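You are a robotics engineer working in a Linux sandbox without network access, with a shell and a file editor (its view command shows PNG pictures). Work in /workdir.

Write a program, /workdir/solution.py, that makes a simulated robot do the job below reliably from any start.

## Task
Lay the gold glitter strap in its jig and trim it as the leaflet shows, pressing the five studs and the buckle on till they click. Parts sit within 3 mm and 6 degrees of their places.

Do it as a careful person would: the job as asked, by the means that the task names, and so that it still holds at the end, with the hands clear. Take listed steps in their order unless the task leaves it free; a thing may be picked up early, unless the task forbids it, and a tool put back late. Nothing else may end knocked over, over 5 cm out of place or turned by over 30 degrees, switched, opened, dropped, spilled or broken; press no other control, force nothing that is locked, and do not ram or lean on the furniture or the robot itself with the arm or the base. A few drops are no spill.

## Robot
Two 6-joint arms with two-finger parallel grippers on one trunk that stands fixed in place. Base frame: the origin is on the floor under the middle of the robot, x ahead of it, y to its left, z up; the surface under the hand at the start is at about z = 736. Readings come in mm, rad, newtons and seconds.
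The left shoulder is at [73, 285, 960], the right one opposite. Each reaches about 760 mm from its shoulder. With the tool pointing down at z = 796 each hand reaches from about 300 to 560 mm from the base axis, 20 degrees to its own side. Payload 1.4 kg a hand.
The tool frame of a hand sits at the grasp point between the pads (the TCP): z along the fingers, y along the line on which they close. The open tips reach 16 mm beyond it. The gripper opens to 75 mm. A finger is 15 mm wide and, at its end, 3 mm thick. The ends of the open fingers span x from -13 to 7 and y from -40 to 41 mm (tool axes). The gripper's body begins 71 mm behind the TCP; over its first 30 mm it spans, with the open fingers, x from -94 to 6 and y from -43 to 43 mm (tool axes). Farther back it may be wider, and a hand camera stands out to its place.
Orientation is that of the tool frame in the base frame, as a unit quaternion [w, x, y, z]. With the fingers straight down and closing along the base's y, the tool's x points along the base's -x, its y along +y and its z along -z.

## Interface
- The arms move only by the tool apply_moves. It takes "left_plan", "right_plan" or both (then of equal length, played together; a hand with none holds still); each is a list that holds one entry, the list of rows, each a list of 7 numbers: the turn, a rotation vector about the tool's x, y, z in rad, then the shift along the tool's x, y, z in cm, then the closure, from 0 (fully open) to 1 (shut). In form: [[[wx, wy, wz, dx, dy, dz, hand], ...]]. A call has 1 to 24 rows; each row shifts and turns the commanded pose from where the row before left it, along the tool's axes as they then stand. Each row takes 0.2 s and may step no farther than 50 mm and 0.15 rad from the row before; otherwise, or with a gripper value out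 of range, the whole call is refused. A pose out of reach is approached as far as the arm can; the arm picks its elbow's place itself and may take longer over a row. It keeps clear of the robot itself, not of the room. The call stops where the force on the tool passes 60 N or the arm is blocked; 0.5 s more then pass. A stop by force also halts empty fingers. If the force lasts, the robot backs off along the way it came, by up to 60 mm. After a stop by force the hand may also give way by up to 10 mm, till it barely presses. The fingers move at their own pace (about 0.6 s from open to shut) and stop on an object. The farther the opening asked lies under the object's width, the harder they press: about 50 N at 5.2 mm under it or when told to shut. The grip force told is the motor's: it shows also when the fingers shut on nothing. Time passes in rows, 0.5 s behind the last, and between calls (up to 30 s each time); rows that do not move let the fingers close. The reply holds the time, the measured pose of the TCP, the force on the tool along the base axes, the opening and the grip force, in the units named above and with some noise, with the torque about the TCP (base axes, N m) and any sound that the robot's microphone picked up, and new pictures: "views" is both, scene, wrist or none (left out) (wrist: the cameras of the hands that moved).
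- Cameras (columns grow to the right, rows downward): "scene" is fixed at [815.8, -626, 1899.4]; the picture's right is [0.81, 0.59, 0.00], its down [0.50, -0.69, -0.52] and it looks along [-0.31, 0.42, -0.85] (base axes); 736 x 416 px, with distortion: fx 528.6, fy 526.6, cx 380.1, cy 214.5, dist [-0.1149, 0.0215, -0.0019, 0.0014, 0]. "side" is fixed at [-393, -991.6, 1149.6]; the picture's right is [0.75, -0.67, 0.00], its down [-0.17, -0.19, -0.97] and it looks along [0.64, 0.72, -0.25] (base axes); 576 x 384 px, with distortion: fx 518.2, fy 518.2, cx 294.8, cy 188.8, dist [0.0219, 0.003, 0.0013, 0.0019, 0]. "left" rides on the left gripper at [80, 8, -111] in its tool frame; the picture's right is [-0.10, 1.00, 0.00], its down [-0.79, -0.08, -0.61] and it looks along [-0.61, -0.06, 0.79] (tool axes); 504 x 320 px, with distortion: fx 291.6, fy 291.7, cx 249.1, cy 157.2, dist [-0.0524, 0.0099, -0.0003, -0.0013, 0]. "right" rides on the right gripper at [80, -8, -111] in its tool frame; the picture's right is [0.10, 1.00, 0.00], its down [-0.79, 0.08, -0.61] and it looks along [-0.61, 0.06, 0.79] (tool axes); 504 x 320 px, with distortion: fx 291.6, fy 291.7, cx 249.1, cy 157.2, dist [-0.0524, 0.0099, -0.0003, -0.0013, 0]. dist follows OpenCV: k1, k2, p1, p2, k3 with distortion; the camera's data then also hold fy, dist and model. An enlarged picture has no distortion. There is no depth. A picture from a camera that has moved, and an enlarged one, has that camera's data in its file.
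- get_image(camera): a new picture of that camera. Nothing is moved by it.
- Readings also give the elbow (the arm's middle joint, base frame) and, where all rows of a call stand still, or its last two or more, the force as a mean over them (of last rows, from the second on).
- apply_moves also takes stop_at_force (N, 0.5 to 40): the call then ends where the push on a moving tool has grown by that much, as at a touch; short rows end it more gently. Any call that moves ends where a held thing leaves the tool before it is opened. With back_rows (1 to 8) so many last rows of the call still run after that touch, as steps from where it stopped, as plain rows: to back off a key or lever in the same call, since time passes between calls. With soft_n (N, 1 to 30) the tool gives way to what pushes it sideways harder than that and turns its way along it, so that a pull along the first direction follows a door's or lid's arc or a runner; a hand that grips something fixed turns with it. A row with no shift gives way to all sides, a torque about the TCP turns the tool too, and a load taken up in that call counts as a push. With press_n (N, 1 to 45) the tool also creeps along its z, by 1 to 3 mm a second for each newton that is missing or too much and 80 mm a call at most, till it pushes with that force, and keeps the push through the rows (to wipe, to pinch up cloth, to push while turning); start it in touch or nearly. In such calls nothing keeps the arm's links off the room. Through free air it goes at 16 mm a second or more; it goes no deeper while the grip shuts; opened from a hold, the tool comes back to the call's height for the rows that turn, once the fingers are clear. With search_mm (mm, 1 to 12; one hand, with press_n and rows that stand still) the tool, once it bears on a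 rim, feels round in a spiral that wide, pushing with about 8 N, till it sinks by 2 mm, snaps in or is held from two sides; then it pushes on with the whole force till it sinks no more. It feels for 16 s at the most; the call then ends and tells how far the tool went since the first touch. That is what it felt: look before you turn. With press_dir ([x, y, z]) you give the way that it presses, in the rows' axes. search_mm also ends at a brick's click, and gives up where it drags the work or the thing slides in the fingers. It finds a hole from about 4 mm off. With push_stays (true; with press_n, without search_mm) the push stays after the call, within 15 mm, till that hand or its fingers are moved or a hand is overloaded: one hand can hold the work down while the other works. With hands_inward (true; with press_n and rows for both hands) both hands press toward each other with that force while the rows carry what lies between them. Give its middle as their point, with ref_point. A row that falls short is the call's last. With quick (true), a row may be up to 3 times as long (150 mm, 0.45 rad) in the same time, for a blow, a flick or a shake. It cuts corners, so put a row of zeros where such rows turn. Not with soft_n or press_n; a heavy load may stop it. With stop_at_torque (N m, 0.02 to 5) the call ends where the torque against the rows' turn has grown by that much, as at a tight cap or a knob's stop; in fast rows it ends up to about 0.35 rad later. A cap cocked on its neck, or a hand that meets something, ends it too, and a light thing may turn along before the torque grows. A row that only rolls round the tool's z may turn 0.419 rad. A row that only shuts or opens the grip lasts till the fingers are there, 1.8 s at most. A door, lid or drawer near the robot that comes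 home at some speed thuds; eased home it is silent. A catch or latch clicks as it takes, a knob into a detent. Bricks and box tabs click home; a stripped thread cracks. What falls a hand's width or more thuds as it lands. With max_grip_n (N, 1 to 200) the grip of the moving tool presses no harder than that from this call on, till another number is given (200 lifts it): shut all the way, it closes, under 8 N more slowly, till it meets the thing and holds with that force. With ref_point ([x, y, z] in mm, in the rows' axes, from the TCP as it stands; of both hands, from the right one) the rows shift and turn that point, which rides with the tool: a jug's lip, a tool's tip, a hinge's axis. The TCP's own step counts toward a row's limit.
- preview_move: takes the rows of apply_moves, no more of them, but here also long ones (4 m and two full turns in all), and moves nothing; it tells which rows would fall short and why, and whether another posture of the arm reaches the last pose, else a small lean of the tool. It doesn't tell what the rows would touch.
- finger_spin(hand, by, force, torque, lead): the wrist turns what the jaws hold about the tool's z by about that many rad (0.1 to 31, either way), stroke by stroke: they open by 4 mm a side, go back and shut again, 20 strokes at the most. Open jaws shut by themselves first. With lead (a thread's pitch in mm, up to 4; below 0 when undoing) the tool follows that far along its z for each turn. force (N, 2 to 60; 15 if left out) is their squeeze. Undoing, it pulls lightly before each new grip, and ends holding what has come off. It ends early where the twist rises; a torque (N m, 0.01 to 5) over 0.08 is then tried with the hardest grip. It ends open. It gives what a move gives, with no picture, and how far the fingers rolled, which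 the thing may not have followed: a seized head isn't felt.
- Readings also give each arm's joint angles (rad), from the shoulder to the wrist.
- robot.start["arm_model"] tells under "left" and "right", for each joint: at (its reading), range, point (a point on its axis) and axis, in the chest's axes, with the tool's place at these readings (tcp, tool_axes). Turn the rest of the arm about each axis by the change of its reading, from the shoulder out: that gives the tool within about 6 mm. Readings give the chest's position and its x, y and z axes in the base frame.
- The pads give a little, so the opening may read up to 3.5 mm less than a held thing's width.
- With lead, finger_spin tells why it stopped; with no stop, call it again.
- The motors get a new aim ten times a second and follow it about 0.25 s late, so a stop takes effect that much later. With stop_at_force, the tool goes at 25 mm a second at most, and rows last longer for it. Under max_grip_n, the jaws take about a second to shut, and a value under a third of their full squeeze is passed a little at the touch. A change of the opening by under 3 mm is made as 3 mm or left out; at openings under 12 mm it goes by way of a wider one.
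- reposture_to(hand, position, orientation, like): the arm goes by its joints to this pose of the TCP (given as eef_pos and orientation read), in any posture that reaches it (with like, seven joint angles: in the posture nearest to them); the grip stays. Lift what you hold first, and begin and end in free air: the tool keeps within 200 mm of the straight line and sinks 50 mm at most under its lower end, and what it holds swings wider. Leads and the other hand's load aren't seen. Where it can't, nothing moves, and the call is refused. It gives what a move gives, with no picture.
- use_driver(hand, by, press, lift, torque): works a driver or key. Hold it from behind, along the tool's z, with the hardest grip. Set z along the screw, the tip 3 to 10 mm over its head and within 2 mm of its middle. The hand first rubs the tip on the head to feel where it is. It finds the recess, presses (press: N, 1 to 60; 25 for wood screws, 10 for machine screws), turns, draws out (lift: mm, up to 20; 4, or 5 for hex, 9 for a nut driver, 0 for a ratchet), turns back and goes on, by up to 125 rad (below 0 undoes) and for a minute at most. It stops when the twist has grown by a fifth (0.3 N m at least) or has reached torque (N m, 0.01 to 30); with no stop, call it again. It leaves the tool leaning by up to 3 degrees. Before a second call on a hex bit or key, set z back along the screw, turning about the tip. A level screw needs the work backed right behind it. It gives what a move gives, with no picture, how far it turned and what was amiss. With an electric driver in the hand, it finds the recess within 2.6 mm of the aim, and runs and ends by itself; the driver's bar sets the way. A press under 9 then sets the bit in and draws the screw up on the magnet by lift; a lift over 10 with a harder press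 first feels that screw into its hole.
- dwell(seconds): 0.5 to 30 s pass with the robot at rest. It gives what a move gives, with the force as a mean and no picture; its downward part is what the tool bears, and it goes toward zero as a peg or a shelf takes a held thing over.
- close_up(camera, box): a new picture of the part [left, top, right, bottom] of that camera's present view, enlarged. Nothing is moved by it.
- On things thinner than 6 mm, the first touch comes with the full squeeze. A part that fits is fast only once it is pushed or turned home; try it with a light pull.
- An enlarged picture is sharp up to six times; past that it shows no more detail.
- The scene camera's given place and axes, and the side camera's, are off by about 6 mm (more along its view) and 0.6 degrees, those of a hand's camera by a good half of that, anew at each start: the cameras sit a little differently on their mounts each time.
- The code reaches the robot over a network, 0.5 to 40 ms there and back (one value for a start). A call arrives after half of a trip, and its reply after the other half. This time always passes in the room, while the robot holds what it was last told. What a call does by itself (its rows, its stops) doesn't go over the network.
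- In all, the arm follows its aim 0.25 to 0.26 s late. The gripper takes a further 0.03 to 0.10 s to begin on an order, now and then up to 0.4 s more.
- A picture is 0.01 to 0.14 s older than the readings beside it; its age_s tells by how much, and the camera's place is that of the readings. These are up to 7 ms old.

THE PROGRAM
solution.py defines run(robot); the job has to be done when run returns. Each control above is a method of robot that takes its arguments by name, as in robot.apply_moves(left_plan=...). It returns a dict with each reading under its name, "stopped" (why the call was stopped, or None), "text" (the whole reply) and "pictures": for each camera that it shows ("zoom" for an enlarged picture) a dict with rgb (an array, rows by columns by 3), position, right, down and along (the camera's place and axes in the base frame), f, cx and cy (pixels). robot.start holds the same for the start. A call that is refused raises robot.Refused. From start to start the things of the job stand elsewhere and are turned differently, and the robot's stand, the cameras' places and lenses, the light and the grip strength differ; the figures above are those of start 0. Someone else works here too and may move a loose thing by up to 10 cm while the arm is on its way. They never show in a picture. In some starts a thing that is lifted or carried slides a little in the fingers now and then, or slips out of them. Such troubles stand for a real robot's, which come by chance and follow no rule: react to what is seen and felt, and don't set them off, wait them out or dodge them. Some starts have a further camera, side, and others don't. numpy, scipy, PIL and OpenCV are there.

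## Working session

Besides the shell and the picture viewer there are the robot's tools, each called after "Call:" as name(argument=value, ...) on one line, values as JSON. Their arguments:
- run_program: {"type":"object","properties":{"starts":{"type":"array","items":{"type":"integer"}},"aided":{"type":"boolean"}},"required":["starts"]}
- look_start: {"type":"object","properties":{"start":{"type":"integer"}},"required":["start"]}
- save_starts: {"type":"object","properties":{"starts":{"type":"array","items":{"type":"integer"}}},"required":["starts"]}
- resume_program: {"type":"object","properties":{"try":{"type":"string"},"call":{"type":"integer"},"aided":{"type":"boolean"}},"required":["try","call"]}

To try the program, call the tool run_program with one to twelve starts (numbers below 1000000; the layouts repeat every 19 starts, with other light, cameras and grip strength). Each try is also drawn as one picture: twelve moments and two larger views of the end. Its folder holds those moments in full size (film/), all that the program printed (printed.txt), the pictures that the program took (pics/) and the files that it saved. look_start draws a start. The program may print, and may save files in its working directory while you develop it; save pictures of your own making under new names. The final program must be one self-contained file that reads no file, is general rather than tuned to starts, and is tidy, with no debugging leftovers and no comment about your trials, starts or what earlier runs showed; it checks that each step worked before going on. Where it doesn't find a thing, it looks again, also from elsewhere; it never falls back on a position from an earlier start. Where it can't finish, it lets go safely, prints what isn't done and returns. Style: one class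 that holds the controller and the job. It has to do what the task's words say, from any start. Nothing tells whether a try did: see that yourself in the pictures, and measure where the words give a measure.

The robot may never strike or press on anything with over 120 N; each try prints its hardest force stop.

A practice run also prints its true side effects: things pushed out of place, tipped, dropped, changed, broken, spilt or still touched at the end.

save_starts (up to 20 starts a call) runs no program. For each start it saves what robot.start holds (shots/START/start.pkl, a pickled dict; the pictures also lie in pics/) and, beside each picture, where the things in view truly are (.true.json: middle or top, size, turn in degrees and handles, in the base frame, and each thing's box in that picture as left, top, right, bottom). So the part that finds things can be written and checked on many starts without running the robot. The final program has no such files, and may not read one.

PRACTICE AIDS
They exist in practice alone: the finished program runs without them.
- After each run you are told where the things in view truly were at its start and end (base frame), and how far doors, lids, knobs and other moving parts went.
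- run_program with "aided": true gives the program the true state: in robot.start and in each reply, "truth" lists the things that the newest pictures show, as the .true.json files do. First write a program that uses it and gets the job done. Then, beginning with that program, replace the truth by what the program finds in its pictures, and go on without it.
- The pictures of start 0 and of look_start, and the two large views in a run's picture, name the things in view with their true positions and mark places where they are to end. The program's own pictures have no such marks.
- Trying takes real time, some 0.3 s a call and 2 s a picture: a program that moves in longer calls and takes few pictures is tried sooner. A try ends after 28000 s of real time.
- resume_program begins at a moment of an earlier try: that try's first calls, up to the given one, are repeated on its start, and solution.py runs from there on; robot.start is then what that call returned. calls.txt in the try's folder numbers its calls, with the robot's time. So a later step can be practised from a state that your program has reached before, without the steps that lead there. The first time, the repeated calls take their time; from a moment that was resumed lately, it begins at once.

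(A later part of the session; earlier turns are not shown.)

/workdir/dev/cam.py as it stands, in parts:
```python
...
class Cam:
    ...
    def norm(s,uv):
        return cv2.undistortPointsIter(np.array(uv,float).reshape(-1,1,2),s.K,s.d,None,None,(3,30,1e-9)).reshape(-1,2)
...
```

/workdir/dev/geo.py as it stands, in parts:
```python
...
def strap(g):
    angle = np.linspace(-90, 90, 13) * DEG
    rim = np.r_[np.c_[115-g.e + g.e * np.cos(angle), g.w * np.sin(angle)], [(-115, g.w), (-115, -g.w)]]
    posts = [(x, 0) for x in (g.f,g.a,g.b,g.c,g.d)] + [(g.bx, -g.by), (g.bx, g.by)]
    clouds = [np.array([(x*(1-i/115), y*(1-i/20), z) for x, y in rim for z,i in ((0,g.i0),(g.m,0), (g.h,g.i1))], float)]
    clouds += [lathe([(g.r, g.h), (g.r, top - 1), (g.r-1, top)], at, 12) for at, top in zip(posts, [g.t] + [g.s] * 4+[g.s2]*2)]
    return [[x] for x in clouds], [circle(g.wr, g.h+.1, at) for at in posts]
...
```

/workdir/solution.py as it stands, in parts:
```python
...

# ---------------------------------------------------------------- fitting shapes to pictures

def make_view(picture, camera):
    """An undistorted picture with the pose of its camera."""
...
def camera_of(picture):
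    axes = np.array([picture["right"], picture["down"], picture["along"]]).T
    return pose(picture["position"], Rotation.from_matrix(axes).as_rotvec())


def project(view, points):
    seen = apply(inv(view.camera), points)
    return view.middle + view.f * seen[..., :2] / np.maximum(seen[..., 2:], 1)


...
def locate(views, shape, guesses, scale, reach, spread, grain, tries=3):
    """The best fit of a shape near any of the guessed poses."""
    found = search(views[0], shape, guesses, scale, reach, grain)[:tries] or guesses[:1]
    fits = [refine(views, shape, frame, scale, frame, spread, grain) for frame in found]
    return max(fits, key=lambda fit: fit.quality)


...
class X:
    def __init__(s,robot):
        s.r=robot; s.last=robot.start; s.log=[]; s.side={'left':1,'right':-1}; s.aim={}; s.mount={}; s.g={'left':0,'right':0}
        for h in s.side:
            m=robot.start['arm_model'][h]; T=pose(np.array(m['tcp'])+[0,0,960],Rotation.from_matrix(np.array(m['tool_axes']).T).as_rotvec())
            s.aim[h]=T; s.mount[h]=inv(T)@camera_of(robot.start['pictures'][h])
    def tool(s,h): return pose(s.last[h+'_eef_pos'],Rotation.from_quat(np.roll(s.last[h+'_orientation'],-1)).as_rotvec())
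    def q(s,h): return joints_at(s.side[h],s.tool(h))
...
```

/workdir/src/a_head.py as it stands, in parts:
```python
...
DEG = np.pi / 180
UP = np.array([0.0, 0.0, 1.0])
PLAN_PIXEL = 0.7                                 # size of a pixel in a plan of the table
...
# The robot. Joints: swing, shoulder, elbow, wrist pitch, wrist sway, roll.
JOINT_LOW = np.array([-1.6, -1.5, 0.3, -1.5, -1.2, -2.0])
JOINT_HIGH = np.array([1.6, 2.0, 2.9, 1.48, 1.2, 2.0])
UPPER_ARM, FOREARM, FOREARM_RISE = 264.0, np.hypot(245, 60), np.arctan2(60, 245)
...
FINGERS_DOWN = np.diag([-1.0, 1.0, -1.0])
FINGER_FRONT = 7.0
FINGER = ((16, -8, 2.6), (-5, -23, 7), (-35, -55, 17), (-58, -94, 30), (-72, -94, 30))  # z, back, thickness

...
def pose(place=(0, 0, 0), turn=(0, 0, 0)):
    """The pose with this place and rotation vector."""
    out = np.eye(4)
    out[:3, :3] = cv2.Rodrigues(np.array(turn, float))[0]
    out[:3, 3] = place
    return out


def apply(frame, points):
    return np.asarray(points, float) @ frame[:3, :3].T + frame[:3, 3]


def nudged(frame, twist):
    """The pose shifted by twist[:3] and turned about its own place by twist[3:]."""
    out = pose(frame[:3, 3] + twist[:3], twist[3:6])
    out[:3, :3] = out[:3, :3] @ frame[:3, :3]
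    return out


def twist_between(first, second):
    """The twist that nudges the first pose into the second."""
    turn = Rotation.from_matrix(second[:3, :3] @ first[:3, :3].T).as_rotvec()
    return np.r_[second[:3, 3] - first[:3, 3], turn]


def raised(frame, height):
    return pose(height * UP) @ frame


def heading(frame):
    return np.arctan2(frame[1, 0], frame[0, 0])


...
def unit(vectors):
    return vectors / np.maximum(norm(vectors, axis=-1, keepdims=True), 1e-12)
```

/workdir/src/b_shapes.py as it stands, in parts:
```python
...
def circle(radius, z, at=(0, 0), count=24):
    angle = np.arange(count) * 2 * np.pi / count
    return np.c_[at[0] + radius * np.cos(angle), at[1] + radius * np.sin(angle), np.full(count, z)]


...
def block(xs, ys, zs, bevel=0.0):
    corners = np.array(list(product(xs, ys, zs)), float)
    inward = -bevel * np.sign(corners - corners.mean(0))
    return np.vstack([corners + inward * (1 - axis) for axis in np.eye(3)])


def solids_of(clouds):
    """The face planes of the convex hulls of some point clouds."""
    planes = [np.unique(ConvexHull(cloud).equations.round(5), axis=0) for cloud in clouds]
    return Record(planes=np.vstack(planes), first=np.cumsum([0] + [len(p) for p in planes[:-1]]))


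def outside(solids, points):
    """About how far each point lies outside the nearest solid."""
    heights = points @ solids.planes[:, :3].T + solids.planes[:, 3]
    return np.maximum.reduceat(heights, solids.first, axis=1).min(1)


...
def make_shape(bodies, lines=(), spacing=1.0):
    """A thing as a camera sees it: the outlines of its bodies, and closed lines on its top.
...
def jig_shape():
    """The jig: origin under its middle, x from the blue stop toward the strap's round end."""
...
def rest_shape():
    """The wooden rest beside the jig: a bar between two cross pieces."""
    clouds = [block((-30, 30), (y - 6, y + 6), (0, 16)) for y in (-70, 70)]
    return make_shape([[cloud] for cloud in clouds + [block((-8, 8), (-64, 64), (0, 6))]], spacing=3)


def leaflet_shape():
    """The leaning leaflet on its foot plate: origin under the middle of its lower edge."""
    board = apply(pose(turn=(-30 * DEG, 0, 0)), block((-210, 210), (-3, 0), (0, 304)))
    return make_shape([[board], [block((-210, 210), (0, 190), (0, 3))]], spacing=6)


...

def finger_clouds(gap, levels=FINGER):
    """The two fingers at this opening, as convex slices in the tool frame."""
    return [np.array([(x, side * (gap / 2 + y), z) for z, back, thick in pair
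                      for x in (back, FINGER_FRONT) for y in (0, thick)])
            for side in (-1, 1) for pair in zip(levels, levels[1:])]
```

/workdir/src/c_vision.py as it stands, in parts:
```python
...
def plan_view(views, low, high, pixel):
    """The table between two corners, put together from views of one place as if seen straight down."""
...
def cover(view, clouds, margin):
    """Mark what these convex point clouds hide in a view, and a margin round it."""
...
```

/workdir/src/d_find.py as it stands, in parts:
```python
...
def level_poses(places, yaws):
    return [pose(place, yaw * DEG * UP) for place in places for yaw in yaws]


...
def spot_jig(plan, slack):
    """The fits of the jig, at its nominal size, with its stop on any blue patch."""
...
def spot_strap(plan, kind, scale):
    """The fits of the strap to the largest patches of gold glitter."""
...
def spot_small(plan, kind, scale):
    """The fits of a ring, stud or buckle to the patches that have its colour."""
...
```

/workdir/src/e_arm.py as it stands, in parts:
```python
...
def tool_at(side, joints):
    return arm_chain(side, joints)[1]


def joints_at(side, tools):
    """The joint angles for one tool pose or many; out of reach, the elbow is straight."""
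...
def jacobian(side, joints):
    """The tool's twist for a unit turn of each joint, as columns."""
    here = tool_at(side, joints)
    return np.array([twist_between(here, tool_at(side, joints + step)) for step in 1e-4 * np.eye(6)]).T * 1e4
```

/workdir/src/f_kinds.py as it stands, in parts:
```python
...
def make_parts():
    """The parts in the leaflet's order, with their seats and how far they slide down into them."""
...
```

View /workdir/dev/a.png

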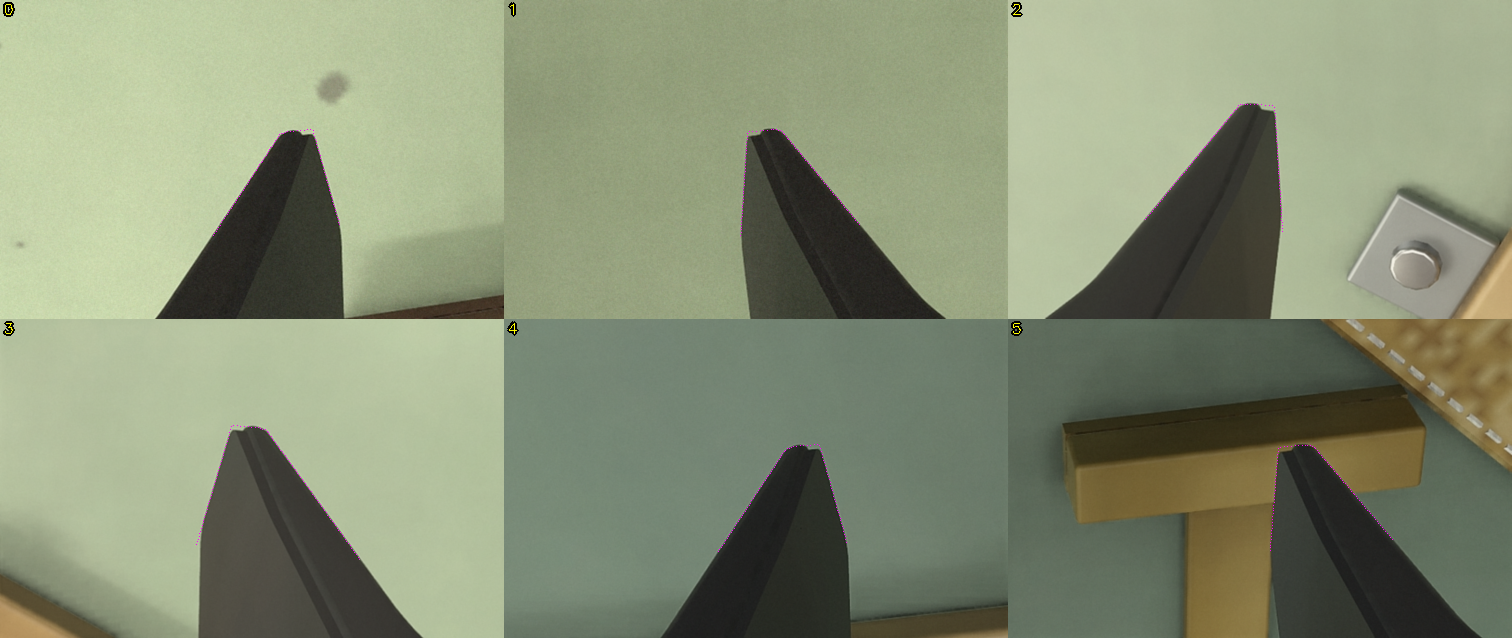

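```bash
cd /workdir && python3 - <<'E'
s=open('src/b_shapes.py').read()
a=s.index("def finger_clouds")
s=s[:a]+'''def finger_clouds(gap, levels=FINGER):
    """The two fingers at this opening, as convex slices in the tool frame."""
    return [np.array([(x, side * (gap / 2 + y), z) for z, back, thick in pair
                      for x in (back, FINGER_FRONT) for y in (0.3, thick)])
            for side in (-1, 1) for pair in zip(levels, levels[1:])]


def hand_balls(gap):
    """Centres and radii of balls that stand for the hand, in the tool frame."""
    levels, balls = np.array(FINGER, float)[::-1], []
    for z in (16, 13, 9, 4, -2, -10, -20, -35, -58):
        back, thick = (np.interp(z, levels[:, 0], levels[:, column]) for column in (1, 2))
        balls += [(x, side * (gap + thick) / 2, z, thick / 2)
                  for x in np.linspace(back + thick / 2, FINGER_FRONT - thick / 2, 5) for side in (-1, 1)]
    balls += [(x, y, z, 22) for x, y, z in product((-78, -44, -10), (-30, 0, 30), (-88, -125))]
    balls += [(85, 0, -120, 36), (40, 0, -125, 25), (-44, 0, -170, 50), (-44, 0, -235, 55)]
    return np.array(balls)[:, :3], np.array(balls)[:, 3]


def clearance(clouds, centres, radii, enough):
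    """How far each set of balls keeps from the table and from these convex clouds, up to enough."""
    room = np.minimum(centres[..., 2] - radii + 6, enough)
    radii = np.broadcast_to(radii, room.shape)
    low, high = centres - (radii + enough)[..., None], centres + (radii + enough)[..., None]
    lowest, highest = low.reshape(-1, 3).min(0), high.reshape(-1, 3).max(0)
    for cloud in clouds:
        if (highest > cloud.min(0)).all() and (lowest < cloud.max(0)).all():
            near = ((high > cloud.min(0)) & (low < cloud.max(0))).all(-1)
            if near.any():
                room[near] = np.minimum(room[near], outside(solids_of([cloud]), centres[near]) - radii[near])
    return room.min(-1)


'''
open('src/b_shapes.py','w').write(s)
s=open('src/a_head.py').read()
s=s.replace("JOINT_LOW = np.array([-1.6, -1.5, 0.3, -1.5, -1.2, -2.0])","JOINT_LOW = np.array([-1.6, -1.4, 0.5, -1.4, -1.0, -1.98])").replace("JOINT_HIGH = np.array([1.6, 2.0, 2.9, 1.48, 1.2, 2.0])","""JOINT_HIGH = np.array([1.6, 1.8, 2.85, 1.48, 1.0, 1.98])
JOINT_EASE = np.array([0.1, 0.1, 0.5, 0.15, 0.6, 0.2])  # nearer than this to a limit, a joint works worse
JOINT_STIFFNESS = np.array([80e3, 80e3, 80e3, 10e3, 10e3, 10e3])  # N mm per rad""").replace("FINGER = ((16, -8, 2.6), (-5, -23, 7),","OPEN = 75.0\nFINGER = ((16, -8, 2.8), (-5, -23, 6.5),")
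open('src/a_head.py','w').write(s)
s=open('src/e_arm.py').read()
s+='''def hand_pose(place, yaw, tilt=0.0):
    """Fingers down and closing across the heading yaw, their tips swung out along it by tilt."""
    out = pose(place, yaw * UP) @ pose(turn=(0, -tilt, 0))
    out[:3, :3] = out[:3, :3] @ FINGERS_DOWN
    return out


'''
open('src/e_arm.py','w').write(s)
s=open('src/f_kinds.py').read()
s+='''def grips_on(kind, scale):
    """The ways to hold a part: the tool's pose in the part's frame, for each turn that looks alike."""
    grips = []
    for (yaw, width), tilt, shift in product(kind.widths.items(), (0, -10, -20, 10, 20, 30, 40),
                                             (0, -4, 4) if kind.radius < 10 else (0,)):
        on_pad = np.array([-0.5 + 0.12 * tilt + shift, 0, 16])
        lowest = np.array([FINGER_FRONT if tilt > 0 else FINGER[0][1], 0, 16])
        tool = hand_pose((0, 0, 0), 0, tilt * DEG)
        tool[:3, 3] = -apply(tool, on_pad)[0], 0, -apply(tool, lowest)[2]
        tools = [pose(scale * kind.grip_at, yaw * DEG * UP) @ turn @ tool for turn in like_turns(kind)]
        grips.append(Record(tools=np.array(tools), width=scale * width, cost=abs(shift) / 4))
    return grips


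def like_turns(kind):
    return np.array(level_poses([(0, 0, 0)], np.arange(kind.symmetry) * 360 / kind.symmetry))


'''
open('src/f_kinds.py','w').write(s)
E
cat > src/g_job.py <<'E'
# ---------------------------------------------------------------- the controller and the job

class StrapTrimmer:
    """Calibrates each arm on the jig, then fetches and sets the parts by sight and feel.

    Once the jig is found, all poses are in its frame. A step that fails raises RuntimeError.
    """

    def __init__(self, robot):
        self.robot, self.reading = robot, robot.start
        self.scale = 1.0
        self.parts = make_parts()
        self.strap = self.parts[0]
        self.jig = Record(kind=Record(shape=jig_shape(), radius=135), frame=np.eye(4))
        self.leaflet, self.rest = [], []
        self.scene_base = pose(-TABLE * UP)
        self.arms = [self.make_arm("left", 1), self.make_arm("right", -1)]

    def make_arm(self, name, side):
        model = self.robot.start["arm_model"][name]
        tool = pose(model["tcp"] + 960 * UP, Rotation.from_matrix(np.transpose(model["tool_axes"])).as_rotvec())
        mount = inv(tool) @ camera_of(self.robot.start["pictures"][name])
        return Record(name=name, side=side, aim=joints_at(side, tool), gap=OPEN, told_mount=mount, mount=mount,
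                      base=self.scene_base, offsets=np.zeros(6), tips=None, sightings=[], parked=False,
                      load=None, held=None)

    # ------------------------------------------------------------ where the hands are

    def joints(self, arm):
        w, x, y, z = self.reading[arm.name + "_orientation"]
        return joints_at(arm.side, pose(self.reading[arm.name + "_eef_pos"],
                                        Rotation.from_quat((x, y, z, w)).as_rotvec()))

    def hand(self, arm, joints=None):
        """The true pose of the tool, now or at these readings of the joints."""
        return arm.base @ tool_at(arm.side, (self.joints(arm) if joints is None else joints) + arm.offsets)

    def solve(self, arm, tools):
        return joints_at(arm.side, inv(arm.base) @ tools) - arm.offsets

    def gap(self, arm):
        return self.reading[arm.name + "_finger_gap"]

    # ------------------------------------------------------------ keeping clear

    def clouds(self, thing, frame=None):
        frame = thing.frame if frame is None else frame
        return [] if frame is None else [apply(frame, self.scale * cloud) for cloud in thing.kind.shape.clouds]

    def obstacles(self, but=None):
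        clouds = [apply(self.scene_base, block((-100, 135), (-600, 600), (850, 930)))]  # the robot's own beam
        clouds += self.clouds(self.jig) + self.rest
        if self.leaflet:
            clouds.append((np.vstack(self.leaflet)[:, None] + block(*[(-6, 6)] * 3)[:8]).reshape(-1, 3))
        return clouds + [cloud for part in self.parts if part is not but for cloud in self.clouds(part)]

    def room(self, tools, balls, obstacles, enough):
        centres = balls[0] @ tools[:, :3, :3].transpose(0, 2, 1) + tools[:, None, :3, 3]
        return clearance(obstacles, centres, balls[1], enough)

    def stretch(self, arm, tools):
        """How near the arm comes to its limits at each pose: 0 if far, infinite if beyond."""
        joints = self.solve(arm, tools)
        left = np.minimum(joints - JOINT_LOW, JOINT_HIGH - joints)
        return np.where(left.min(-1) < 0, np.inf, 3 * (np.maximum(0, 1 - left / JOINT_EASE) ** 2).sum(-1))

    def strain(self, arm, tools, gap=None, but=None):
        """How ill the hand would come down to each of these poses; with a gap, counting what is in its way."""
        cost = ((np.arccos(np.clip(-tools[:, 2, 2], -1, 1)) - 0.25 * tools[:, 2, 0]) / 0.45) ** 2
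        cost += np.maximum(self.stretch(arm, tools), self.stretch(arm, raised(tools, LIFT)))
        able = np.isfinite(cost)
        if gap is not None and able.any():
            balls = hand_balls(gap)
            tips = apply(tools[able][0], balls[0])[:, 2].min()
            obstacles = [cloud for cloud in self.obstacles(but) if cloud[:, 2].max() > tips - 0.5]
            room = np.min([self.room(raised(tools[able], lift), balls, obstacles, 5) for lift in (0, 8, 25)], 0)
            cost[able] += ((5 - room) / 3) ** 2 + np.minimum(room + 1, 0) ** 2
        return cost

    # ------------------------------------------------------------ moving

    def send(self, arm, path):
        """Lead the aim of an arm's joints along a path; what the robot says of it."""
        rows, text = [], ""
        for goal in path:
            change = np.abs(goal - arm.aim)
            count = int(max(change.sum() / 0.14, change[:4].sum() / 0.07)) + 1
            for joints in np.linspace(arm.aim, goal, count + 1)[1:]:
                step = twist_between(np.eye(4), inv(tool_at(arm.side, arm.aim)) @ tool_at(arm.side, joints))
                rows.append(np.r_[step[3:], step[:3] / 10, 1 - arm.gap / OPEN].round(7).tolist())
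                arm.aim = joints
        for first in range(0, len(rows), 24):
            self.reading = self.robot.apply_moves(**{arm.name + "_plan": [rows[first:first + 24]]})
            text += self.reading["text"]
            if self.reading["stopped"]:
                arm.aim = self.joints(arm)
                raise RuntimeError(self.reading["stopped"])
        return text

    def set_gap(self, arm, gap):
        arm.gap = min(gap, OPEN)
        self.send(arm, [arm.aim] * 3)

    def slide(self, arm, shift):
        """Shift the hand along a straight line, with the lead that its aim has now."""
        start, lead = self.hand(arm), arm.aim - self.joints(arm)
        steps = np.linspace(0, 1, int(norm(shift) / 4) + 2)[1:]
        return self.send(arm, [self.solve(arm, pose(step * shift) @ start) + lead for step in steps])

    def settle(self, arm, goal, within):
        """Correct the aim until the soft joints have brought the hand to a pose."""
        for _ in range(14):
            miss = twist_between(self.hand(arm), goal)
            if norm(miss[:2]) < within and abs(miss[2]) < within and norm(miss[3:]) < 0.012 + 0.01 * within:
                return
            self.send(arm, [arm.aim + self.solve(arm, goal) - self.joints(arm)])
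        if norm(miss[:3]) > within + 5:
            raise RuntimeError("the hand can't get to its place")

    def travel(self, arm, goal, margin=20):
        """Go to a pose above the work, drawing the arm in and up as far as things in the way ask."""
        for other in self.arms:
            if other is not arm and not other.parked:
                self.park(other)
        arm.parked = False
        balls = hand_balls(arm.gap)
        if arm.load:
            points = apply(arm.held, self.scale * arm.load.kind.shape.points[::23])
            balls = np.r_[balls[0], points], np.r_[balls[1], np.zeros(len(points))]
        ends, ways = np.array([self.joints(arm), self.solve(arm, goal)]), []
        for tucked, share in product(TUCKED, (0, 0.15, 0.3, 0.5, 0.75, 1)):
            corners = np.insert(ends, 1, ends + share * (tucked - ends) * (0, 1, 1, 1, 1, 0), axis=0)
            tools = np.array([self.hand(arm, joints) for first, last, count in zip(corners, corners[1:], (5, 20, 5))
                              for joints in np.linspace(first, last, count)])
            room = self.room(tools, balls, self.obstacles(arm.load), margin)
            ways.append((room.min() - 4 * share, corners))
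            if room.min() > min(room[0], room[-1]) - 3:
                break
        self.send(arm, max(ways, key=lambda way: way[0])[1][1:])
        self.settle(arm, goal, 5)

    def park(self, arm):
        self.travel(arm, arm.base @ hand_pose((200, arm.side * 540, 980), arm.side), 30)
        arm.parked = True

    def push(self, arm, joints, force, point):
        """The aim with which the hand, at these joint angles, bears on a point with a force."""
        tool = tool_at(arm.side, joints + arm.offsets)
        force, lever = force @ arm.base[:3, :3], apply(inv(arm.base), point) - tool[:3, 3]
        torques = np.r_[force, np.cross(lever, force)] @ jacobian(arm.side, joints + arm.offsets)
        return joints + torques / JOINT_STIFFNESS

    # ------------------------------------------------------------ looking

    def zoom(self, name, camera, points):
        """A picture of a camera, enlarged so that it just holds these points."""
        lens = self.robot.start["pictures"][name]
        size = np.array(lens["rgb"].shape[1::-1])
        seen = apply(inv(camera), points)
        flat = np.clip(seen[:, :2] / np.maximum(seen[:, 2:], 1), -1.1, 1.1)
        flat *= 1 + lens["dist"][0] * (flat ** 2).sum(1, keepdims=True)
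        pixels = np.clip(flat * lens["f"] + (lens["cx"], lens["cy"]), 0, size)
        half = size * np.clip((np.ptp(pixels, axis=0) / size).max(), 1 / 6, 1) / 2
        middle = np.clip((pixels.min(0) + pixels.max(0)) / 2, half, size - half)
        box = np.r_[middle - half, middle + half].round().astype(int).tolist()
        return self.robot.close_up(camera=name, box=box)["pictures"]["zoom"]

    def snap(self, arm, place, radius):
        """A hand camera's view of what lies round a place, with the fingers masked."""
        camera = self.hand(arm) @ arm.mount
        picture = self.zoom(arm.name, camera, place + circle(radius, 0) * (1, 0.8, 1) @ camera[:3, :3].T)
        joints = joints_at(arm.side, camera_of(picture) @ inv(arm.told_mount))
        tool = self.hand(arm, joints)
        view = make_view(picture, tool @ arm.mount)
        view.joints, view.tool = joints, tool
        fingers = finger_clouds(self.gap(arm)) + [block((-94, 6), (-75, 75), (-85, -66))]
        cover(view, [apply(tool, cloud) for cloud in fingers], 0.8 if arm.tips else 5)
        return view

    def snap_along(self, arm, frame, reach):
        """Two views that together hold the jig or the strap."""
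        return [self.snap(arm, apply(frame, (self.scale * x, 0, 10)), 55 + reach) for x in (-65, 65)]

    def overview(self, name):
        """A fixed camera's whole view, and enlarged views of its parts that may show the table."""
        size = np.array(self.robot.start["pictures"][name]["rgb"].shape[1::-1])
        table = apply(self.scene_base, list(product(range(190, 760, 20), range(-560, 560, 20), [TABLE])))
        views = []
        for corner, span in [((0, 0), 1)] + [(corner, 0.35) for corner in product((0, 0.325, 0.65), repeat=2)]:
            box = np.r_[size * corner, size * corner + size * span].round().astype(int)
            if views and not ((project(views[0], table) > box[:2]) & (project(views[0], table) < box[2:])).all(1).any():
                continue
            picture = self.robot.close_up(camera=name, box=box.tolist())["pictures"]["zoom"]
            views.append(make_view(picture, self.scene_base @ camera_of(picture)))
        return views

    # ------------------------------------------------------------ finding the work

    def find_jig(self):
        """Find the jig, make its frame the frame of the work, and note what stands round it."""
        for arm in self.arms:
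            self.send(arm, [joints_at(arm.side, hand_pose((200, arm.side * 540, 980), arm.side))])
            arm.parked = True
        views = self.overview("scene")
        plan = plan_view(views, (150, -450), (750, 500), 1.5)
        fit = max(spot_jig(plan, 0.002), key=lambda fit: fit.quality)
        eye = plan.camera[:3, 3]
        self.scale = eye[2] / (eye[2] - fit.frame[2, 3])
        to_jig = inv(pose(eye + self.scale * (fit.frame[:3, 3] - eye), heading(fit.frame) * UP))
        self.scene_base = to_jig @ self.scene_base
        for arm in self.arms:
            arm.base = self.scene_base
        for view in views:
            view.camera = to_jig @ view.camera
        self.first = Record(base=self.scene_base, scale=self.scale, eye=views[0].camera[:3, 3])
        self.find_fixtures(plan_view(views, (-460, -220), (420, 400), 2.5))
        self.note_parts(plan_view(views, *TABLE_TOP, PLAN_PIXEL))

    def find_fixtures(self, plan):
        shape, guesses = leaflet_shape(), level_poses([(0, 145, 0)], range(-12, 13, 2))
        fits = {size: locate([plan], shape, guesses, size, 170, (50, 50, 0.5, 0.005, 0.002, 0.1), 3)
                for size in (0.94, 0.98, 1.02, 1.06)}
        size = max(fits, key=lambda size: fits[size].quality)
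        self.leaflet = [apply(fits[size].frame, size * cloud) for cloud in shape.clouds]
        shape = rest_shape()
        fit = locate([plan], shape, [pose((-245, 0, 0))], 1, 40, (50, 50, 0.5, 0.002, 0.002, 0.02), 2.5)
        self.rest = [apply(fit.frame, cloud) for cloud in shape.clouds]

    def spot(self, plan, kind):
        """The likely poses of loose parts of one kind in a plan, best first."""
        plan = Record(**{**vars(plan), "cover": plan.cover.copy()})
        cover(plan, self.leaflet, 3)
        if kind is self.strap.kind:
            fits = spot_strap(plan, kind, self.scale)
        else:
            known = [self.jig, self.strap] + [part for part in self.parts if part.seated]
            cover(plan, self.rest + [cloud for thing in known for cloud in self.clouds(thing)], 1)
            fits = spot_small(plan, kind, self.scale)
        frames = []
        for fit in sorted(fits, key=lambda fit: -fit.quality):
            if fit.quality > 0.18 and all(norm(fit.frame[:3, 3] - frame[:3, 3]) > kind.radius for frame in frames):
                frames.append(fit.frame)
        return frames

    def note_parts(self, plan):
        spotted = {}
        for part in self.parts:
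            if not part.seated:
                if id(part.kind) not in spotted:
                    spotted[id(part.kind)] = iter(self.spot(plan, part.kind))
                part.frame = next(spotted[id(part.kind)], None)

    # ------------------------------------------------------------ calibrating

    def calibrate(self, arm):
        """Learn the errors of an arm's joints and of its camera's mount from views of the jig."""
        tools = np.array([hand_pose((0, 0, 15), yaw * DEG, tilt * DEG) @ pose(turn=(sway * DEG, 0, 0))
                          @ pose((40, 0, -away)) for yaw, tilt, sway, away
                          in product(range(0, 360, 15), (-15, 0, 15, 30), (-20, 0, 20), (110, 180))])
        tools = tools[self.stretch(arm, tools) < 2]
        tools = tools[self.room(tools, hand_balls(OPEN), self.obstacles(), 50) > 45]
        joints = self.solve(arm, tools) * (2, 1, 1, 1, 1, 0.5)
        novelty = 9 - np.abs(joints[:, 4:]).sum(1) - np.abs(tools[:, 2, 0]) + tools[:, 2, 3] / 200
        self.set_gap(arm, OPEN)
        for _ in range(14):
            choice = novelty.argmax()
            novelty = np.minimum(novelty, norm(joints - joints[choice], axis=1))
            self.travel(arm, tools[choice], 45)
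            if not arm.tips:
                self.sight_fingertips(arm)
            self.sight_jig(arm)
            if len(arm.sightings) >= 8 and arm.tips:
                return
        if len(arm.sightings) < 3:
            raise RuntimeError(f"the {arm.name} hand's camera doesn't see the jig")

    def sight_fingertips(self, arm):
        views = [make_view(self.zoom(arm.name, arm.mount, [(FINGER_FRONT, side * OPEN / 2, 8)]), arm.told_mount)
                 for side in (-1, 1)]
        for view in views:
            cover(view, [block((-90, 9), (-60, 60), (-60, -5))], 0)
        shape = make_shape([[cloud] for cloud in finger_clouds(OPEN, (FINGER[0], (-25, -37, 10)))], spacing=0.3)
        guesses = [pose(depth * arm.told_mount[:3, 2]) for depth in (0, -3, 3, -6, 6, -9, 9)]
        fit = locate(views, shape, guesses, 1, 10, (5, 5, 5, 0.004, 0.004, 0.004), 0.4, 7)
        if fit.quality > 0.5:
            arm.tips = Record(seen=apply(inv(arm.told_mount) @ fit.frame, BETWEEN_TIPS))
            self.fit_arms()

    def sight_jig(self, arm):
        reach = 35 if len(arm.sightings) < 3 else 12
        views = self.snap_along(arm, np.eye(4), reach)
        tilts = [(0, 0), (3, 0), (-3, 0), (0, 3), (0, -3)]
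        guesses = [pose(z * UP, np.array([*tilt, yaw]) * DEG)
                   for z, yaw, tilt in product((0, -10, 10, -20, 20), (0, -3, 3, -6, 6), tilts)]
        spread = (20, 20, 20, 0.1, 0.1, 0.1)
        fit = max((locate(pair, self.jig.kind.shape, guesses[:reach * 4], self.scale, reach, spread, 1.5, 4)
                   for pair in (views, views[::-1])), key=lambda fit: fit.quality)
        for grain in (1.5, 0.8):
            fit = refine(views, self.jig.kind.shape, fit.frame, self.scale, fit.frame, spread, grain)
        if fit.quality > 0.4 and np.trace(fit.doubt) < 2:
            seen = inv(views[0].camera) @ fit.frame
            seen[:3, 3] /= self.scale
            doubt = fit.doubt + np.diag(np.square((0.7, 0.7, 0.4, 0.003, 0.003, 0.003)))
            arm.sightings.append(Record(joints=views[0].joints, seen=seen, weight=inv(np.linalg.cholesky(doubt))))
            self.fit_arms()

    def fit_arms(self):
        """Fit the work's scale and each arm's base, camera mount and joint offsets to all sightings."""
        spread = np.r_[15, 15, 12, [3.5] * 3, [0.006] * 3, [0.04] * 6]
        arms = [arm for arm in self.arms if arm.tips or arm.sightings]

        def misses(values):
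            self.scale, found = self.first.scale * (1 + 0.02 * values[0]), []
            for arm, errors in zip(arms, values[1:].reshape(-1, 15) * spread):
                arm.base = pose(errors[:3]) @ self.first.base
                arm.mount, arm.offsets = nudged(arm.told_mount, errors[3:9]), errors[9:]
                if arm.tips:
                    found.append((apply(arm.mount, arm.tips.seen) - BETWEEN_TIPS) / 0.3)
                for sighting in arm.sightings:
                    seen = sighting.seen.copy()
                    seen[:3, 3] *= self.scale
                    jig = self.hand(arm, sighting.joints) @ arm.mount @ seen
                    found.append(sighting.weight @ twist_between(np.eye(4), jig))
            return np.concatenate([values, *found])

        self.misfit = misses(least_squares(misses, np.zeros(1 + 15 * len(arms)), loss="soft_l1", f_scale=2, max_nfev=25).x)
        self.scene_base = pose(self.first.eye * (self.scale / self.first.scale - 1)) @ self.first.base

    # ------------------------------------------------------------ measuring parts

    def sight(self, arm, part, reach):
        """Measure a part that lies within reach of where it is thought to be; whether it is there."""
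        kind, frame = part.kind, part.frame
        if part is self.strap:
            views = self.snap_along(arm, frame, reach)
            turns = [np.array(turn) * reach / 600 for turn in product((0, -4, 4), (0, -1, 1), (0, -1, 1, -2, 2))]
            spread = (reach, reach, reach / 2, 0.1, 0.05, 0.1)
        else:
            views = [self.snap(arm, apply(frame, 5 * UP), self.scale * kind.radius + reach + 4)]
            turns = [yaw * UP for yaw in ((0,) if kind.symmetry > 6 else (0, -0.1, 0.1, -0.2, 0.2))]
            spread = (reach, reach, 3, 0.01, 0.01, 0.2)
        ray = unit(frame[:3, 3] - views[0].camera[:3, 3])
        guesses = [pose(depth * ray) @ frame @ pose(turn=turn)
                   for depth in ((0, -reach / 2, reach / 2) if part is self.strap else (0,)) for turn in turns]
        fit = locate(views, kind.shape, guesses, self.scale, reach, spread, 0.7 + kind.radius / 150, 5)
        fit = refine(views, kind.shape, fit.frame, self.scale, frame, spread, 0.4 + kind.radius / 300)
        if fit.quality > 0.3:
            part.frame = fit.frame
        return fit.quality > 0.3

    def sight_load(self, arm, reach):
        """Measure how a hand holds its load."""
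        part, kind = arm.load, arm.load.kind
        frame = self.hand(arm) @ arm.held
        if part is self.strap:
            views = self.snap_along(arm, frame, reach)
        else:
            views = [self.snap(arm, apply(frame, 5 * UP), self.scale * kind.radius + reach + 2)]
        frame = views[0].tool @ arm.held
        spread = (1, 1, 1, 0.03, 0.03, 0.1)
        guesses = [frame @ pose(turn=yaw * UP) for yaw in np.array((0, -1, 1, -2, 2)) * 2 / (kind.radius + 5)]
        fit = locate(views, kind.shape, guesses, self.scale, reach, spread, 0.5 + kind.radius / 150)
        fit = refine(views, kind.shape, fit.frame, self.scale, frame, spread, 0.3 + kind.radius / 300)
        if fit.quality < 0.25:
            raise RuntimeError(f"the {part.name} isn't seen in the hand")
        arm.held = inv(views[0].tool) @ fit.frame
        return views

    def sight_support(self, arm, part, reach, views=None):
        """Measure what a part is set on: the jig, or the strap round the part's post."""
        support = self.jig if part is self.strap else self.strap
        views = views or [self.snap(arm, apply(support.frame, self.scale * part.place * (1, 1, 0)), 65)]
        hiding = [cloud for other in self.parts[1:] if other.seated for cloud in self.clouds(other)]
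        for view in views:
            cover(view, hiding + (self.clouds(part, view.tool @ arm.held) if arm.load else []), 1.5)
        spread = (reach, reach, 1, 0.005, 0.005, 0.01)
        fit = locate(views, support.kind.shape, [support.frame], self.scale, reach, spread, 1.0)
        fit = refine(views, support.kind.shape, fit.frame, self.scale, support.frame, spread, 0.6)
        if fit.quality < 0.25:
            raise RuntimeError(f"the seat of the {part.name} isn't seen")
        support.frame = fit.frame

    def seat(self, part):
        support = self.jig if part is self.strap else self.strap
        return support.frame @ pose(self.scale * part.place, part.yaw * UP)

    # ------------------------------------------------------------ handling parts

    def grip_costs(self, arm, part, frame, opening):
        """For each way to hold a part at a pose: the least strain, and the grip that has it."""
        costs, grips = [], []
        for grip in grips_on(part.kind, self.scale):
            strain = self.strain(arm, frame @ grip.tools, opening and grip.width + opening, part) + grip.cost
            costs.append(strain.min())
            grips.append(Record(tool=grip.tools[strain.argmin()], width=grip.width))
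        return np.array(costs), grips

    def plan(self, part):
        moves = []
        for arm in self.arms:
            costs, grips = self.grip_costs(arm, part, part.frame, 14)
            costs = costs + self.grip_costs(arm, part, self.seat(part), 5)[0]
            moves.append(Record(cost=costs.min(), arm=arm, grip=grips[costs.argmin()]))
        return min(moves, key=lambda move: move.cost)

    def pick(self, arm, part, grip):
        arm.gap = OPEN
        self.travel(arm, raised(part.frame @ grip.tool, LIFT))
        if not self.sight(arm, part, 25):
            raise RuntimeError(f"the {part.name} isn't where it was")
        self.settle(arm, raised(part.frame @ grip.tool, 30), 2)
        if not self.sight(arm, part, 5):
            raise RuntimeError(f"the {part.name} isn't where it was")
        self.set_gap(arm, grip.width + 14)
        self.settle(arm, raised(part.frame @ grip.tool, 14), 1.5)
        self.settle(arm, raised(part.frame @ grip.tool, 3), 1.5)
        if not self.sight(arm, part, 4):
            raise RuntimeError(f"the {part.name} isn't between the fingers")
        self.settle(arm, part.frame @ grip.tool, 0.7)
        self.set_gap(arm, 0)
        held = inv(self.hand(arm)) @ part.frame
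        arm.load, arm.held = part, pose((0, -apply(held, self.scale * part.kind.grip_at)[1], 0)) @ held
        self.slide(arm, LIFT * UP)
        if not -4 < self.gap(arm) - grip.width < 3:
            raise RuntimeError(f"the fingers missed the {part.name}")
        self.sight_load(arm, 4)

    def put(self, arm, part):
        turns = like_turns(part.kind)
        turn = turns[self.strain(arm, self.seat(part) @ turns @ inv(arm.held), self.gap(arm) + 6, part).argmin()]
        slide = self.scale * part.slide
        self.travel(arm, raised(self.seat(part) @ turn @ inv(arm.held), LIFT))
        for height, within in [(slide + 10, 1.5)] + [(slide + 2, 0.6)] * 5:
            views = self.sight_load(arm, 3)
            self.sight_support(arm, part, 4, views if part is self.strap else None)
            goal = raised(self.seat(part) @ turn @ inv(arm.held), height)
            if within < 1 and norm(twist_between(self.hand(arm), goal)[:3] * (1, 1, 0.5)) < 0.8:
                break
            self.settle(arm, goal, within)
        self.lower(arm, part, slide)
        self.set_gap(arm, self.gap(arm) + 7)
        part.frame, part.seated, arm.load = self.hand(arm) @ arm.held, True, None
        self.slide(arm, LIFT * UP)

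    def lower(self, arm, part, slide):
        self.slide(arm, -(slide + 8) * UP)
        joints, point = self.joints(arm), (self.hand(arm) @ arm.held)[:3, 3]
        for force in ((6, 12, 20, 30, 40, 48) if part.clicks else (6,)):
            if "click" in self.send(arm, [self.push(arm, joints, -force * UP, point)]):
                break
        self.send(arm, [self.push(arm, joints, -3 * UP, point)])
        self.send(arm, [self.joints(arm)])

    def work(self):
        self.find_jig()
        for part in self.parts:
            move = self.plan(part)
            while not move.arm.sightings:
                self.calibrate(move.arm)
                move = self.plan(part)
            self.pick(move.arm, part, move.grip)
            self.put(move.arm, part)
        self.park(move.arm)


def run(robot):
    StrapTrimmer(robot).work()
E
python3 - <<'E'
s=open('/workdir/src/a_head.py').read()
s=s.replace("OPEN = 75.0\n","""OPEN = 75.0
BETWEEN_TIPS = np.array([0.0, 0.0, 10.0])
TUCKED = np.array([(0, 0.3, 1.6, 1.0, 0, 0), (0, -0.15, 2.1, 1.2, 0, 0)])  # the arm drawn up, and drawn in
LIFT = 45.0                                      # height from which the hand comes down on a thing
TABLE = 739.0                                    # rough height of the table, till it is measured
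TABLE_TOP = (-460, -220), (420, 300)             # the part of it that is searched, in the jig's frame
""")
open('/workdir/src/a_head.py','w').write(s)
E
cat > dev/wrap.py <<'E'

# ======== dev wrapper
import pickle,time as _t,traceback
np.set_printoptions(precision=2,suppress=True,linewidth=200)
class Tap:
    def __init__(s,r): s.r=r; s.start=r.start; s.Refused=r.Refused; s.log=[]; s.truth=r.start.get('truth')
    def __getattr__(s,n):
        def f(**kw):
            o=getattr(s.r,n)(**kw); s.truth=o.get('truth') or s.truth
            e=dict(o); e['pictures']={k:{a:b for a,b in p.items() if a!='rgb'} for k,p in (o.get('pictures') or {}).items()}
            s.log.append((n,kw,e)); return o
        return f
exec(open('/workdir/dev/hooks.py').read())
def run(robot):
    tap=Tap(robot); job=Dev(tap)
    try: job.work()
    except Exception: print(traceback.format_exc()[-900:])
    finally:
        pickle.dump((robot.start,tap.log),open('log.pkl','wb')); job.finish()
E
cat > dev/hooks.py <<'E'
TR=[]; FITS=[]; _refine=refine; CUR=Record(job=None)
def say(*a): TR.append(f'[{len(CUR.job.robot.log)}] '+' '.join(f'{x:.2f}' if isinstance(x,float) else str(x) for x in a))
def refine(views,shape,frame,scale,prior,spread,grain):
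    f=_refine(views,shape,frame,scale,prior,spread,grain); CUR.last=Record(views=views,shape=shape,fit=f,scale=scale,prior=prior,spread=spread,grain=grain); return f
def keep(tag):
    l=CUR.last; l.tag=f'{len(CUR.job.robot.log)} {tag} {l.fit.quality:.2f}'
    if getattr(CUR,'replay',0): l.views=[Record(**{**vars(v),'cover':v.cover.copy()}) for v in l.views]; FITS.append(l)
    return l
def tw(a,b): return twist_between(a,b)*[1,1,1,57.3,57.3,57.3]
class Dev(StrapTrimmer):
    def __init__(s,r): CUR.job=s; s.verbose=False; s.t0=_t.time(); super().__init__(r)
    def finish(s): open('trace.txt','w').write('\n'.join(TR)+'\n'); print('real',round(_t.time()-s.t0),'cpu',round(_t.process_time()))
    def fitline(s,tag):
        l=keep(tag); say(tag,'q',float(l.fit.quality),'moved',tw(l.prior,l.fit.frame).round(1),'sd',np.sqrt(np.diag(l.fit.doubt))[:3])
    def sight_jig(s,arm): super().sight_jig(arm); s.fitline('jig')
    def calibrate(s,arm):
        super().calibrate(arm); say('CAL',arm.name,'scale',round(s.scale,4),'off',(arm.offsets/DEG).round(1),'mount',tw(arm.told_mount,arm.mount).round(1),'rms',float(s.misfit[31:].std()))
    def sight(s,arm,part,reach): o=super().sight(arm,part,reach); s.fitline('see'); return o
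    def sight_load(s,arm,*a):
        try: return super().sight_load(arm,*a)
        finally: s.fitline('load')
    def sight_support(s,*a):
        try: return super().sight_support(*a)
        finally: s.fitline('seat')
    def plan(s,part):
        m=super().plan(part); say('PLAN',part.name,m.arm.name,float(m.cost),'tilt',round(np.arcsin(-m.grip.tool[2,0])/DEG),'at',part.frame[:3,3].round()); return m
    def settle(s,arm,goal,within):
        n=len(s.robot.log); super().settle(arm,goal,within)
        if within<1: say('  settle',len(s.robot.log)-n,tw(goal,s.hand(arm)).round(1))
    def set_gap(s,arm,gap): super().set_gap(arm,gap); say('  gap',round(gap,1),s.gap(arm),s.reading[arm.name+'_grasp_force'])
    def send(s,arm,path):
        t=super().send(arm,path); extra=[l for l in t.split('\n') if not l.startswith(('left','right','chest','time'))]
        if s.verbose and arm.load: say('    ',apply(inv(s.seat(arm.load)),(s.hand(arm)@arm.held)[:3,3]).round(1),s.reading[arm.name+'_ft_force'],s.gap(arm),*extra)
        elif extra: say('   TEXT',*extra)
        return t
    def true_rel(s,arm,part,tag):
        if not s.robot.truth: return
        s.snap(arm,s.seat(part)[:3,3],150); T=s.robot.truth; st=[t for t in T if 'glitter' in t['name']]
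        if not st: return
        F=pose(st[0]['centre'],st[0]['yaw']*DEG*UP)@pose((0,0,-13.75*s.scale))
        R=[apply(inv(F),np.array(t['centre'])-t['size'][2]/2*UP)-s.scale*part.place for t in T if part.name.split()[-2:][0] in t['name'] or part.name.split()[0] in t['name']]
        if R: say('   TRUE',tag,min(R,key=norm).round(1),'est',apply(inv(s.seat(part)),(s.hand(arm)@arm.held)[:3,3]).round(1),st[0]['centre'],st[0]['tilt'])
    def lower(s,arm,part,*a):
        s.true_rel(arm,part,'hover'); s.verbose=True
        try: return super().lower(arm,part,*a)
        finally: s.verbose=False; s.true_rel(arm,part,'down')
E
cat > dev/mk.sh <<'E'
cd /workdir; cat src/*.py dev/wrap.py > solution.py; python3 -c "import ast;ast.parse(open('solution.py').read())"; mkdir -p bak; cat src/*.py > bak/$(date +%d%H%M).py
E
sh dev/mk.sh
```

```text
(no output)
```

Call:
run_program(starts=[7], aided=true)

```text
start 7: the program ran to its end; ended at 305 s after 228 calls; force stops 0; side effects: none; picture: runs/013_start7/film.png
truly, at the start (base frame, mm): glitter strap middle [452.0, 229.0, 752.0], turned -15.0 degrees; large petal ring middle [538.0, -11.0, 743.0], turned 109.0 degrees; small petal ring middle [322.0, -171.0, 743.0], turned -24.0 degrees; yellow bead stud middle [293.0, -107.0, 745.0], turned 155.0 degrees; teal jewel stud middle [365.0, -33.0, 745.0], turned 67.0 degrees; teal jewel stud middle [398.0, 59.0, 745.0], turned -58.0 degrees; red jewel stud middle [317.0, -308.0, 745.0], turned 34.0 degrees; red jewel stud middle [303.0, 49.0, 745.0], turned -58.0 degrees; trim buckle middle [399.0, -259.0, 743.0], turned -11.0 degrees
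truly, at the end (base frame, mm): glitter strap middle [458.0, 47.0, 773.0], turned -95.0 degrees; large petal ring middle [538.0, -11.0, 743.0], turned 109.0 degrees; small petal ring middle [322.0, -171.0, 743.0], turned -24.0 degrees; yellow bead stud middle [293.0, -107.0, 745.0], turned 155.0 degrees; teal jewel stud middle [365.0, -33.0, 745.0], turned 67.0 degrees; teal jewel stud middle [398.0, 59.0, 745.0], turned -58.0 degrees; red jewel stud middle [317.0, -308.0, 745.0], turned 34.0 degrees; red jewel stud middle [303.0, 49.0, 745.0], turned -58.0 degrees; trim buckle middle [399.0, -259.0, 743.0], turned -11.0 degrees; strap leaflet middle [723.0, 69.0, 881.0], turned -97.0 degrees
Traceback (most recent call last):
  File "solution.py", line 1096, in run
    try: job.work()
         ~~~~~~~~^^
  File "solution.py", line 1074, in work
    self.pick(move.arm, part, move.grip)
    ~~~~~~~~~^^^^^^^^^^^^^^^^^^^^^^^^^^^
  File "solution.py", line 1031, in pick
    raise RuntimeError(f"the {part.name} isn't between the fingers")
RuntimeError: the large white ring isn't between the fingers

real 221 cpu 27
```

```bash
cd /workdir && cat $(ls -d runs/* | tail -1)/trace.txt | head -120
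```

```text
[13] PLAN strap left 0.00 tilt 0 at [-188.  -24.    0.]
[14]   gap 75.00 75.00 0.10
[20] jig q 0.61 moved [ 0.1 -0.   0.1 -0.   0.1  0.1] sd [0.1  0.11 0.21]
[25] jig q 0.52 moved [-0.  0. -0. -0. -0. -0.] sd [0.15 0.23 0.13]
[29] jig q 0.61 moved [ 0. -0.  0. -0. -0. -0.] sd [0.52 0.09 0.37]
[33] jig q 0.57 moved [ 0.  -0.   0.  -0.1  0.   0. ] sd [0.08 0.11 0.38]
[38] jig q 0.54 moved [ 0.  -0.   0.1 -0.   0.   0. ] sd [0.16 0.31 0.25]
[42] jig q 0.56 moved [-0.  -0.1  0.1 -0.1 -0.1 -0.1] sd [0.07 0.14 0.29]
[47] jig q 0.59 moved [ 0.  -0.   0.1 -0.   0.  -0. ] sd [0.2  0.19 0.22]
[51] jig q 0.61 moved [ 0. -0. -0. -0.  0. -0.] sd [0.24 0.1  0.18]
[51] CAL left scale 0.95 off [ 0.3 -0.5  0.9 -3.3  0.7 -2. ] mount [ 3.3 -0.8 -4.8  0.  -0.4  0.1] rms 0.88
[51] PLAN strap left 0.00 tilt 0 at [-188.  -24.    0.]
[54] see q 0.61 moved [ 3.1 -2.1  1.  -0.5 -1.6  0.2] sd [0.12 0.07 0.3 ]
[61] see q 0.68 moved [ 0.9  0.1 -0.6 -0.  -0.3 -0.1] sd [0.1  0.05 0.22]
[62]   gap 18.80 18.60 0.00
[67] see q 0.63 moved [ 0.5  0.1 -0.3  0.1 -0.1  0. ] sd [0.09 0.05 0.17]
[68]   settle 1 [-0.1 -0.4  0.5  0.1  0.1  0.1]
[69]   gap 0 3.60 55.20
[72] load q 0.61 moved [-0.  -0.2  0.4 -0.2 -0.3 -0.2] sd [0.1  0.06 0.16]
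[75] load q 0.65 moved [-0.   0.1  0.   0.3  0.1 -0.2] sd [0.06 0.09 0.17]
[75] seat q 0.31 moved [ 1.6 -0.8  0.2  0.  -0.1  0.5] sd [0.87 0.39 0.92]
[81] load q 0.59 moved [-0.  -0.1 -0.1 -0.7 -0.1 -0.1] sd [0.06 0.11 0.17]
[81] seat q 0.49 moved [ 0.3  0.7  0.  -0.  -0.2 -0.7] sd [0.69 0.26 0.79]
[95]   settle 14 [-0.6 -0.3  0.4 -0.2  0.   0. ]
[97] load q 0.62 moved [ 0.   0.2  0.1  1.  -0.  -0.3] sd [0.06 0.11 0.18]
[97] seat q 0.35 moved [-3.4  0.5  0.  -0.  -0.1  0.3] sd [0.65 0.24 0.51]
[111]   settle 14 [-0.1  0.5 -1.5  0.2  0.  -0. ]
[113] load q 0.64 moved [-0.   0.1 -0.1  0.2  0.  -0.2] sd [0.06 0.1  0.18]
[113] seat q 0.54 moved [ 1.2  0.6  0.9 -0.  -0.  -0.2] sd [0.22 0.14 0.27]
[125]   settle 12 [-0.4  0.4  0.5 -0.   0.1  0.2]
[127] load q 0.63 moved [-0.   0.   0.   0.1  0.   0. ] sd [0.06 0.11 0.18]
[127] seat q 0.62 moved [ 0.4 -0.2 -0.4 -0.  -0.   0.2] sd [0.4  0.19 0.39]
[129]   settle 2 [-0.1 -0.1 -0.1  0.2  0.1 -0.1]
[131] load q 0.64 moved [-0.   0.  -0.   0.1  0.   0. ] sd [0.06 0.1  0.18]
[131] seat q 0.61 moved [ 0.9 -0.7 -0.3 -0.  -0.  -0. ] sd [0.33 0.17 0.33]
[142]   settle 11 [-0.4  0.4 -0.5  0.  -0.   0.1]
[143]    TRUE hover [  0.    0.  -20.9] est [-0.4  0.4  5.3] [459.0, 45.0, 776.0] 1
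[144]      [-0.3  0.7  2. ] [0.5, -0.4, 1.1] 3.60
[145]      [-1.1 -1.   1. ] [2.8, -2.2, 3.9] 3.60
[146]      [-1.4 -0.7  1.3] [0.6, -0.4, 1.4] 3.60
[147]      [-1.3 -1.3  2.1] [-2.3, 1.9, -1.5] 3.60
[148]    TRUE down [  0.    0.  -20.9] est [-1.3 -1.3  2.1] [459.0, 46.0, 773.0] 1
[149]   gap 10.60 10.80 0.10
[150] PLAN large white ring right 4.15 tilt 30 at [51. 86. -0.]
[151]   gap 75.00 75.00 0.00
[159] jig q 0.31 moved [-0.2  0.3 -0.6  0.4  0.2  0.2] sd [0.38 0.47 1.01]
[163] jig q 0.24 moved [ 3.  -0.8  2.4 -0.8 -0.7  0. ] sd [1.23 0.4  0.96]
[167] jig q 0.25 moved [-0.3 -0.1 -0.3 -0.   0.1 -0. ] sd [0.76 0.48 0.81]
[171] jig q 0.29 moved [ 0.  -0.   0.  -0.1  0.   0. ] sd [0.08 0.34 0.26]
[175] jig q 0.34 moved [-0.  -0.1  0.   0.2 -0.  -0. ] sd [0.26 0.2  0.41]
[179] jig q 0.25 moved [ 0.2 -0.4  0.3 -0.2 -0.1 -0.3] sd [0.32 0.86 0.6 ]
[183] jig q 0.45 moved [-0.   0.  -0.   0.1 -0.   0. ] sd [0.09 0.1  0.34]
[187] jig q 0.41 moved [-0.  0.  0.  0. -0.  0.] sd [0.49 0.1  0.47]
[191] jig q 0.55 moved [ 0.  0. -0.  0. -0. -0.] sd [0.14 0.15 0.16]
[194] jig q 0.42 moved [-0.   0.  -0.1 -0.   0.   0. ] sd [0.12 0.11 0.39]
[199] jig q 0.44 moved [-0.  -0.   0.1 -0.1 -0.  -0. ] sd [0.07 0.09 0.23]
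[202] jig q 0.49 moved [-0.  0. -0. -0. -0. -0.] sd [0.35 0.17 0.3 ]
[205] jig q 0.42 moved [-0.   0.3 -0.1 -0.7  0.   0.2] sd [0.1  0.28 0.21]
[208] jig q 0.48 moved [ 0.   0.  -0.1 -0.   0.   0. ] sd [0.07 0.11 0.11]
[208] CAL right scale 0.96 off [-0.1 -0.1  1.2 -2.6 -1.7  1.9] mount [-2.  -0.9  1.  -0.1 -0.2  0.1] rms 1.01
[208] PLAN large white ring right 4.04 tilt 20 at [51. 86. -0.]
[212] see q 0.42 moved [-2.5  0.3 -2.7 -0.1 -0.3 -0.7] sd [0.42 0.27 0.55]
[214] see q 0.34 moved [ 0.3 -0.5 -0.1 -0.1 -0.3  0. ] sd [0.31 0.19 0.37]
[215]   gap 54.40 54.00 0.10
[228] see q 0.28 moved [-2.1 -1.8  1.1 -0.  -0.2  0.2] sd [0.37 0.22 0.35]
```

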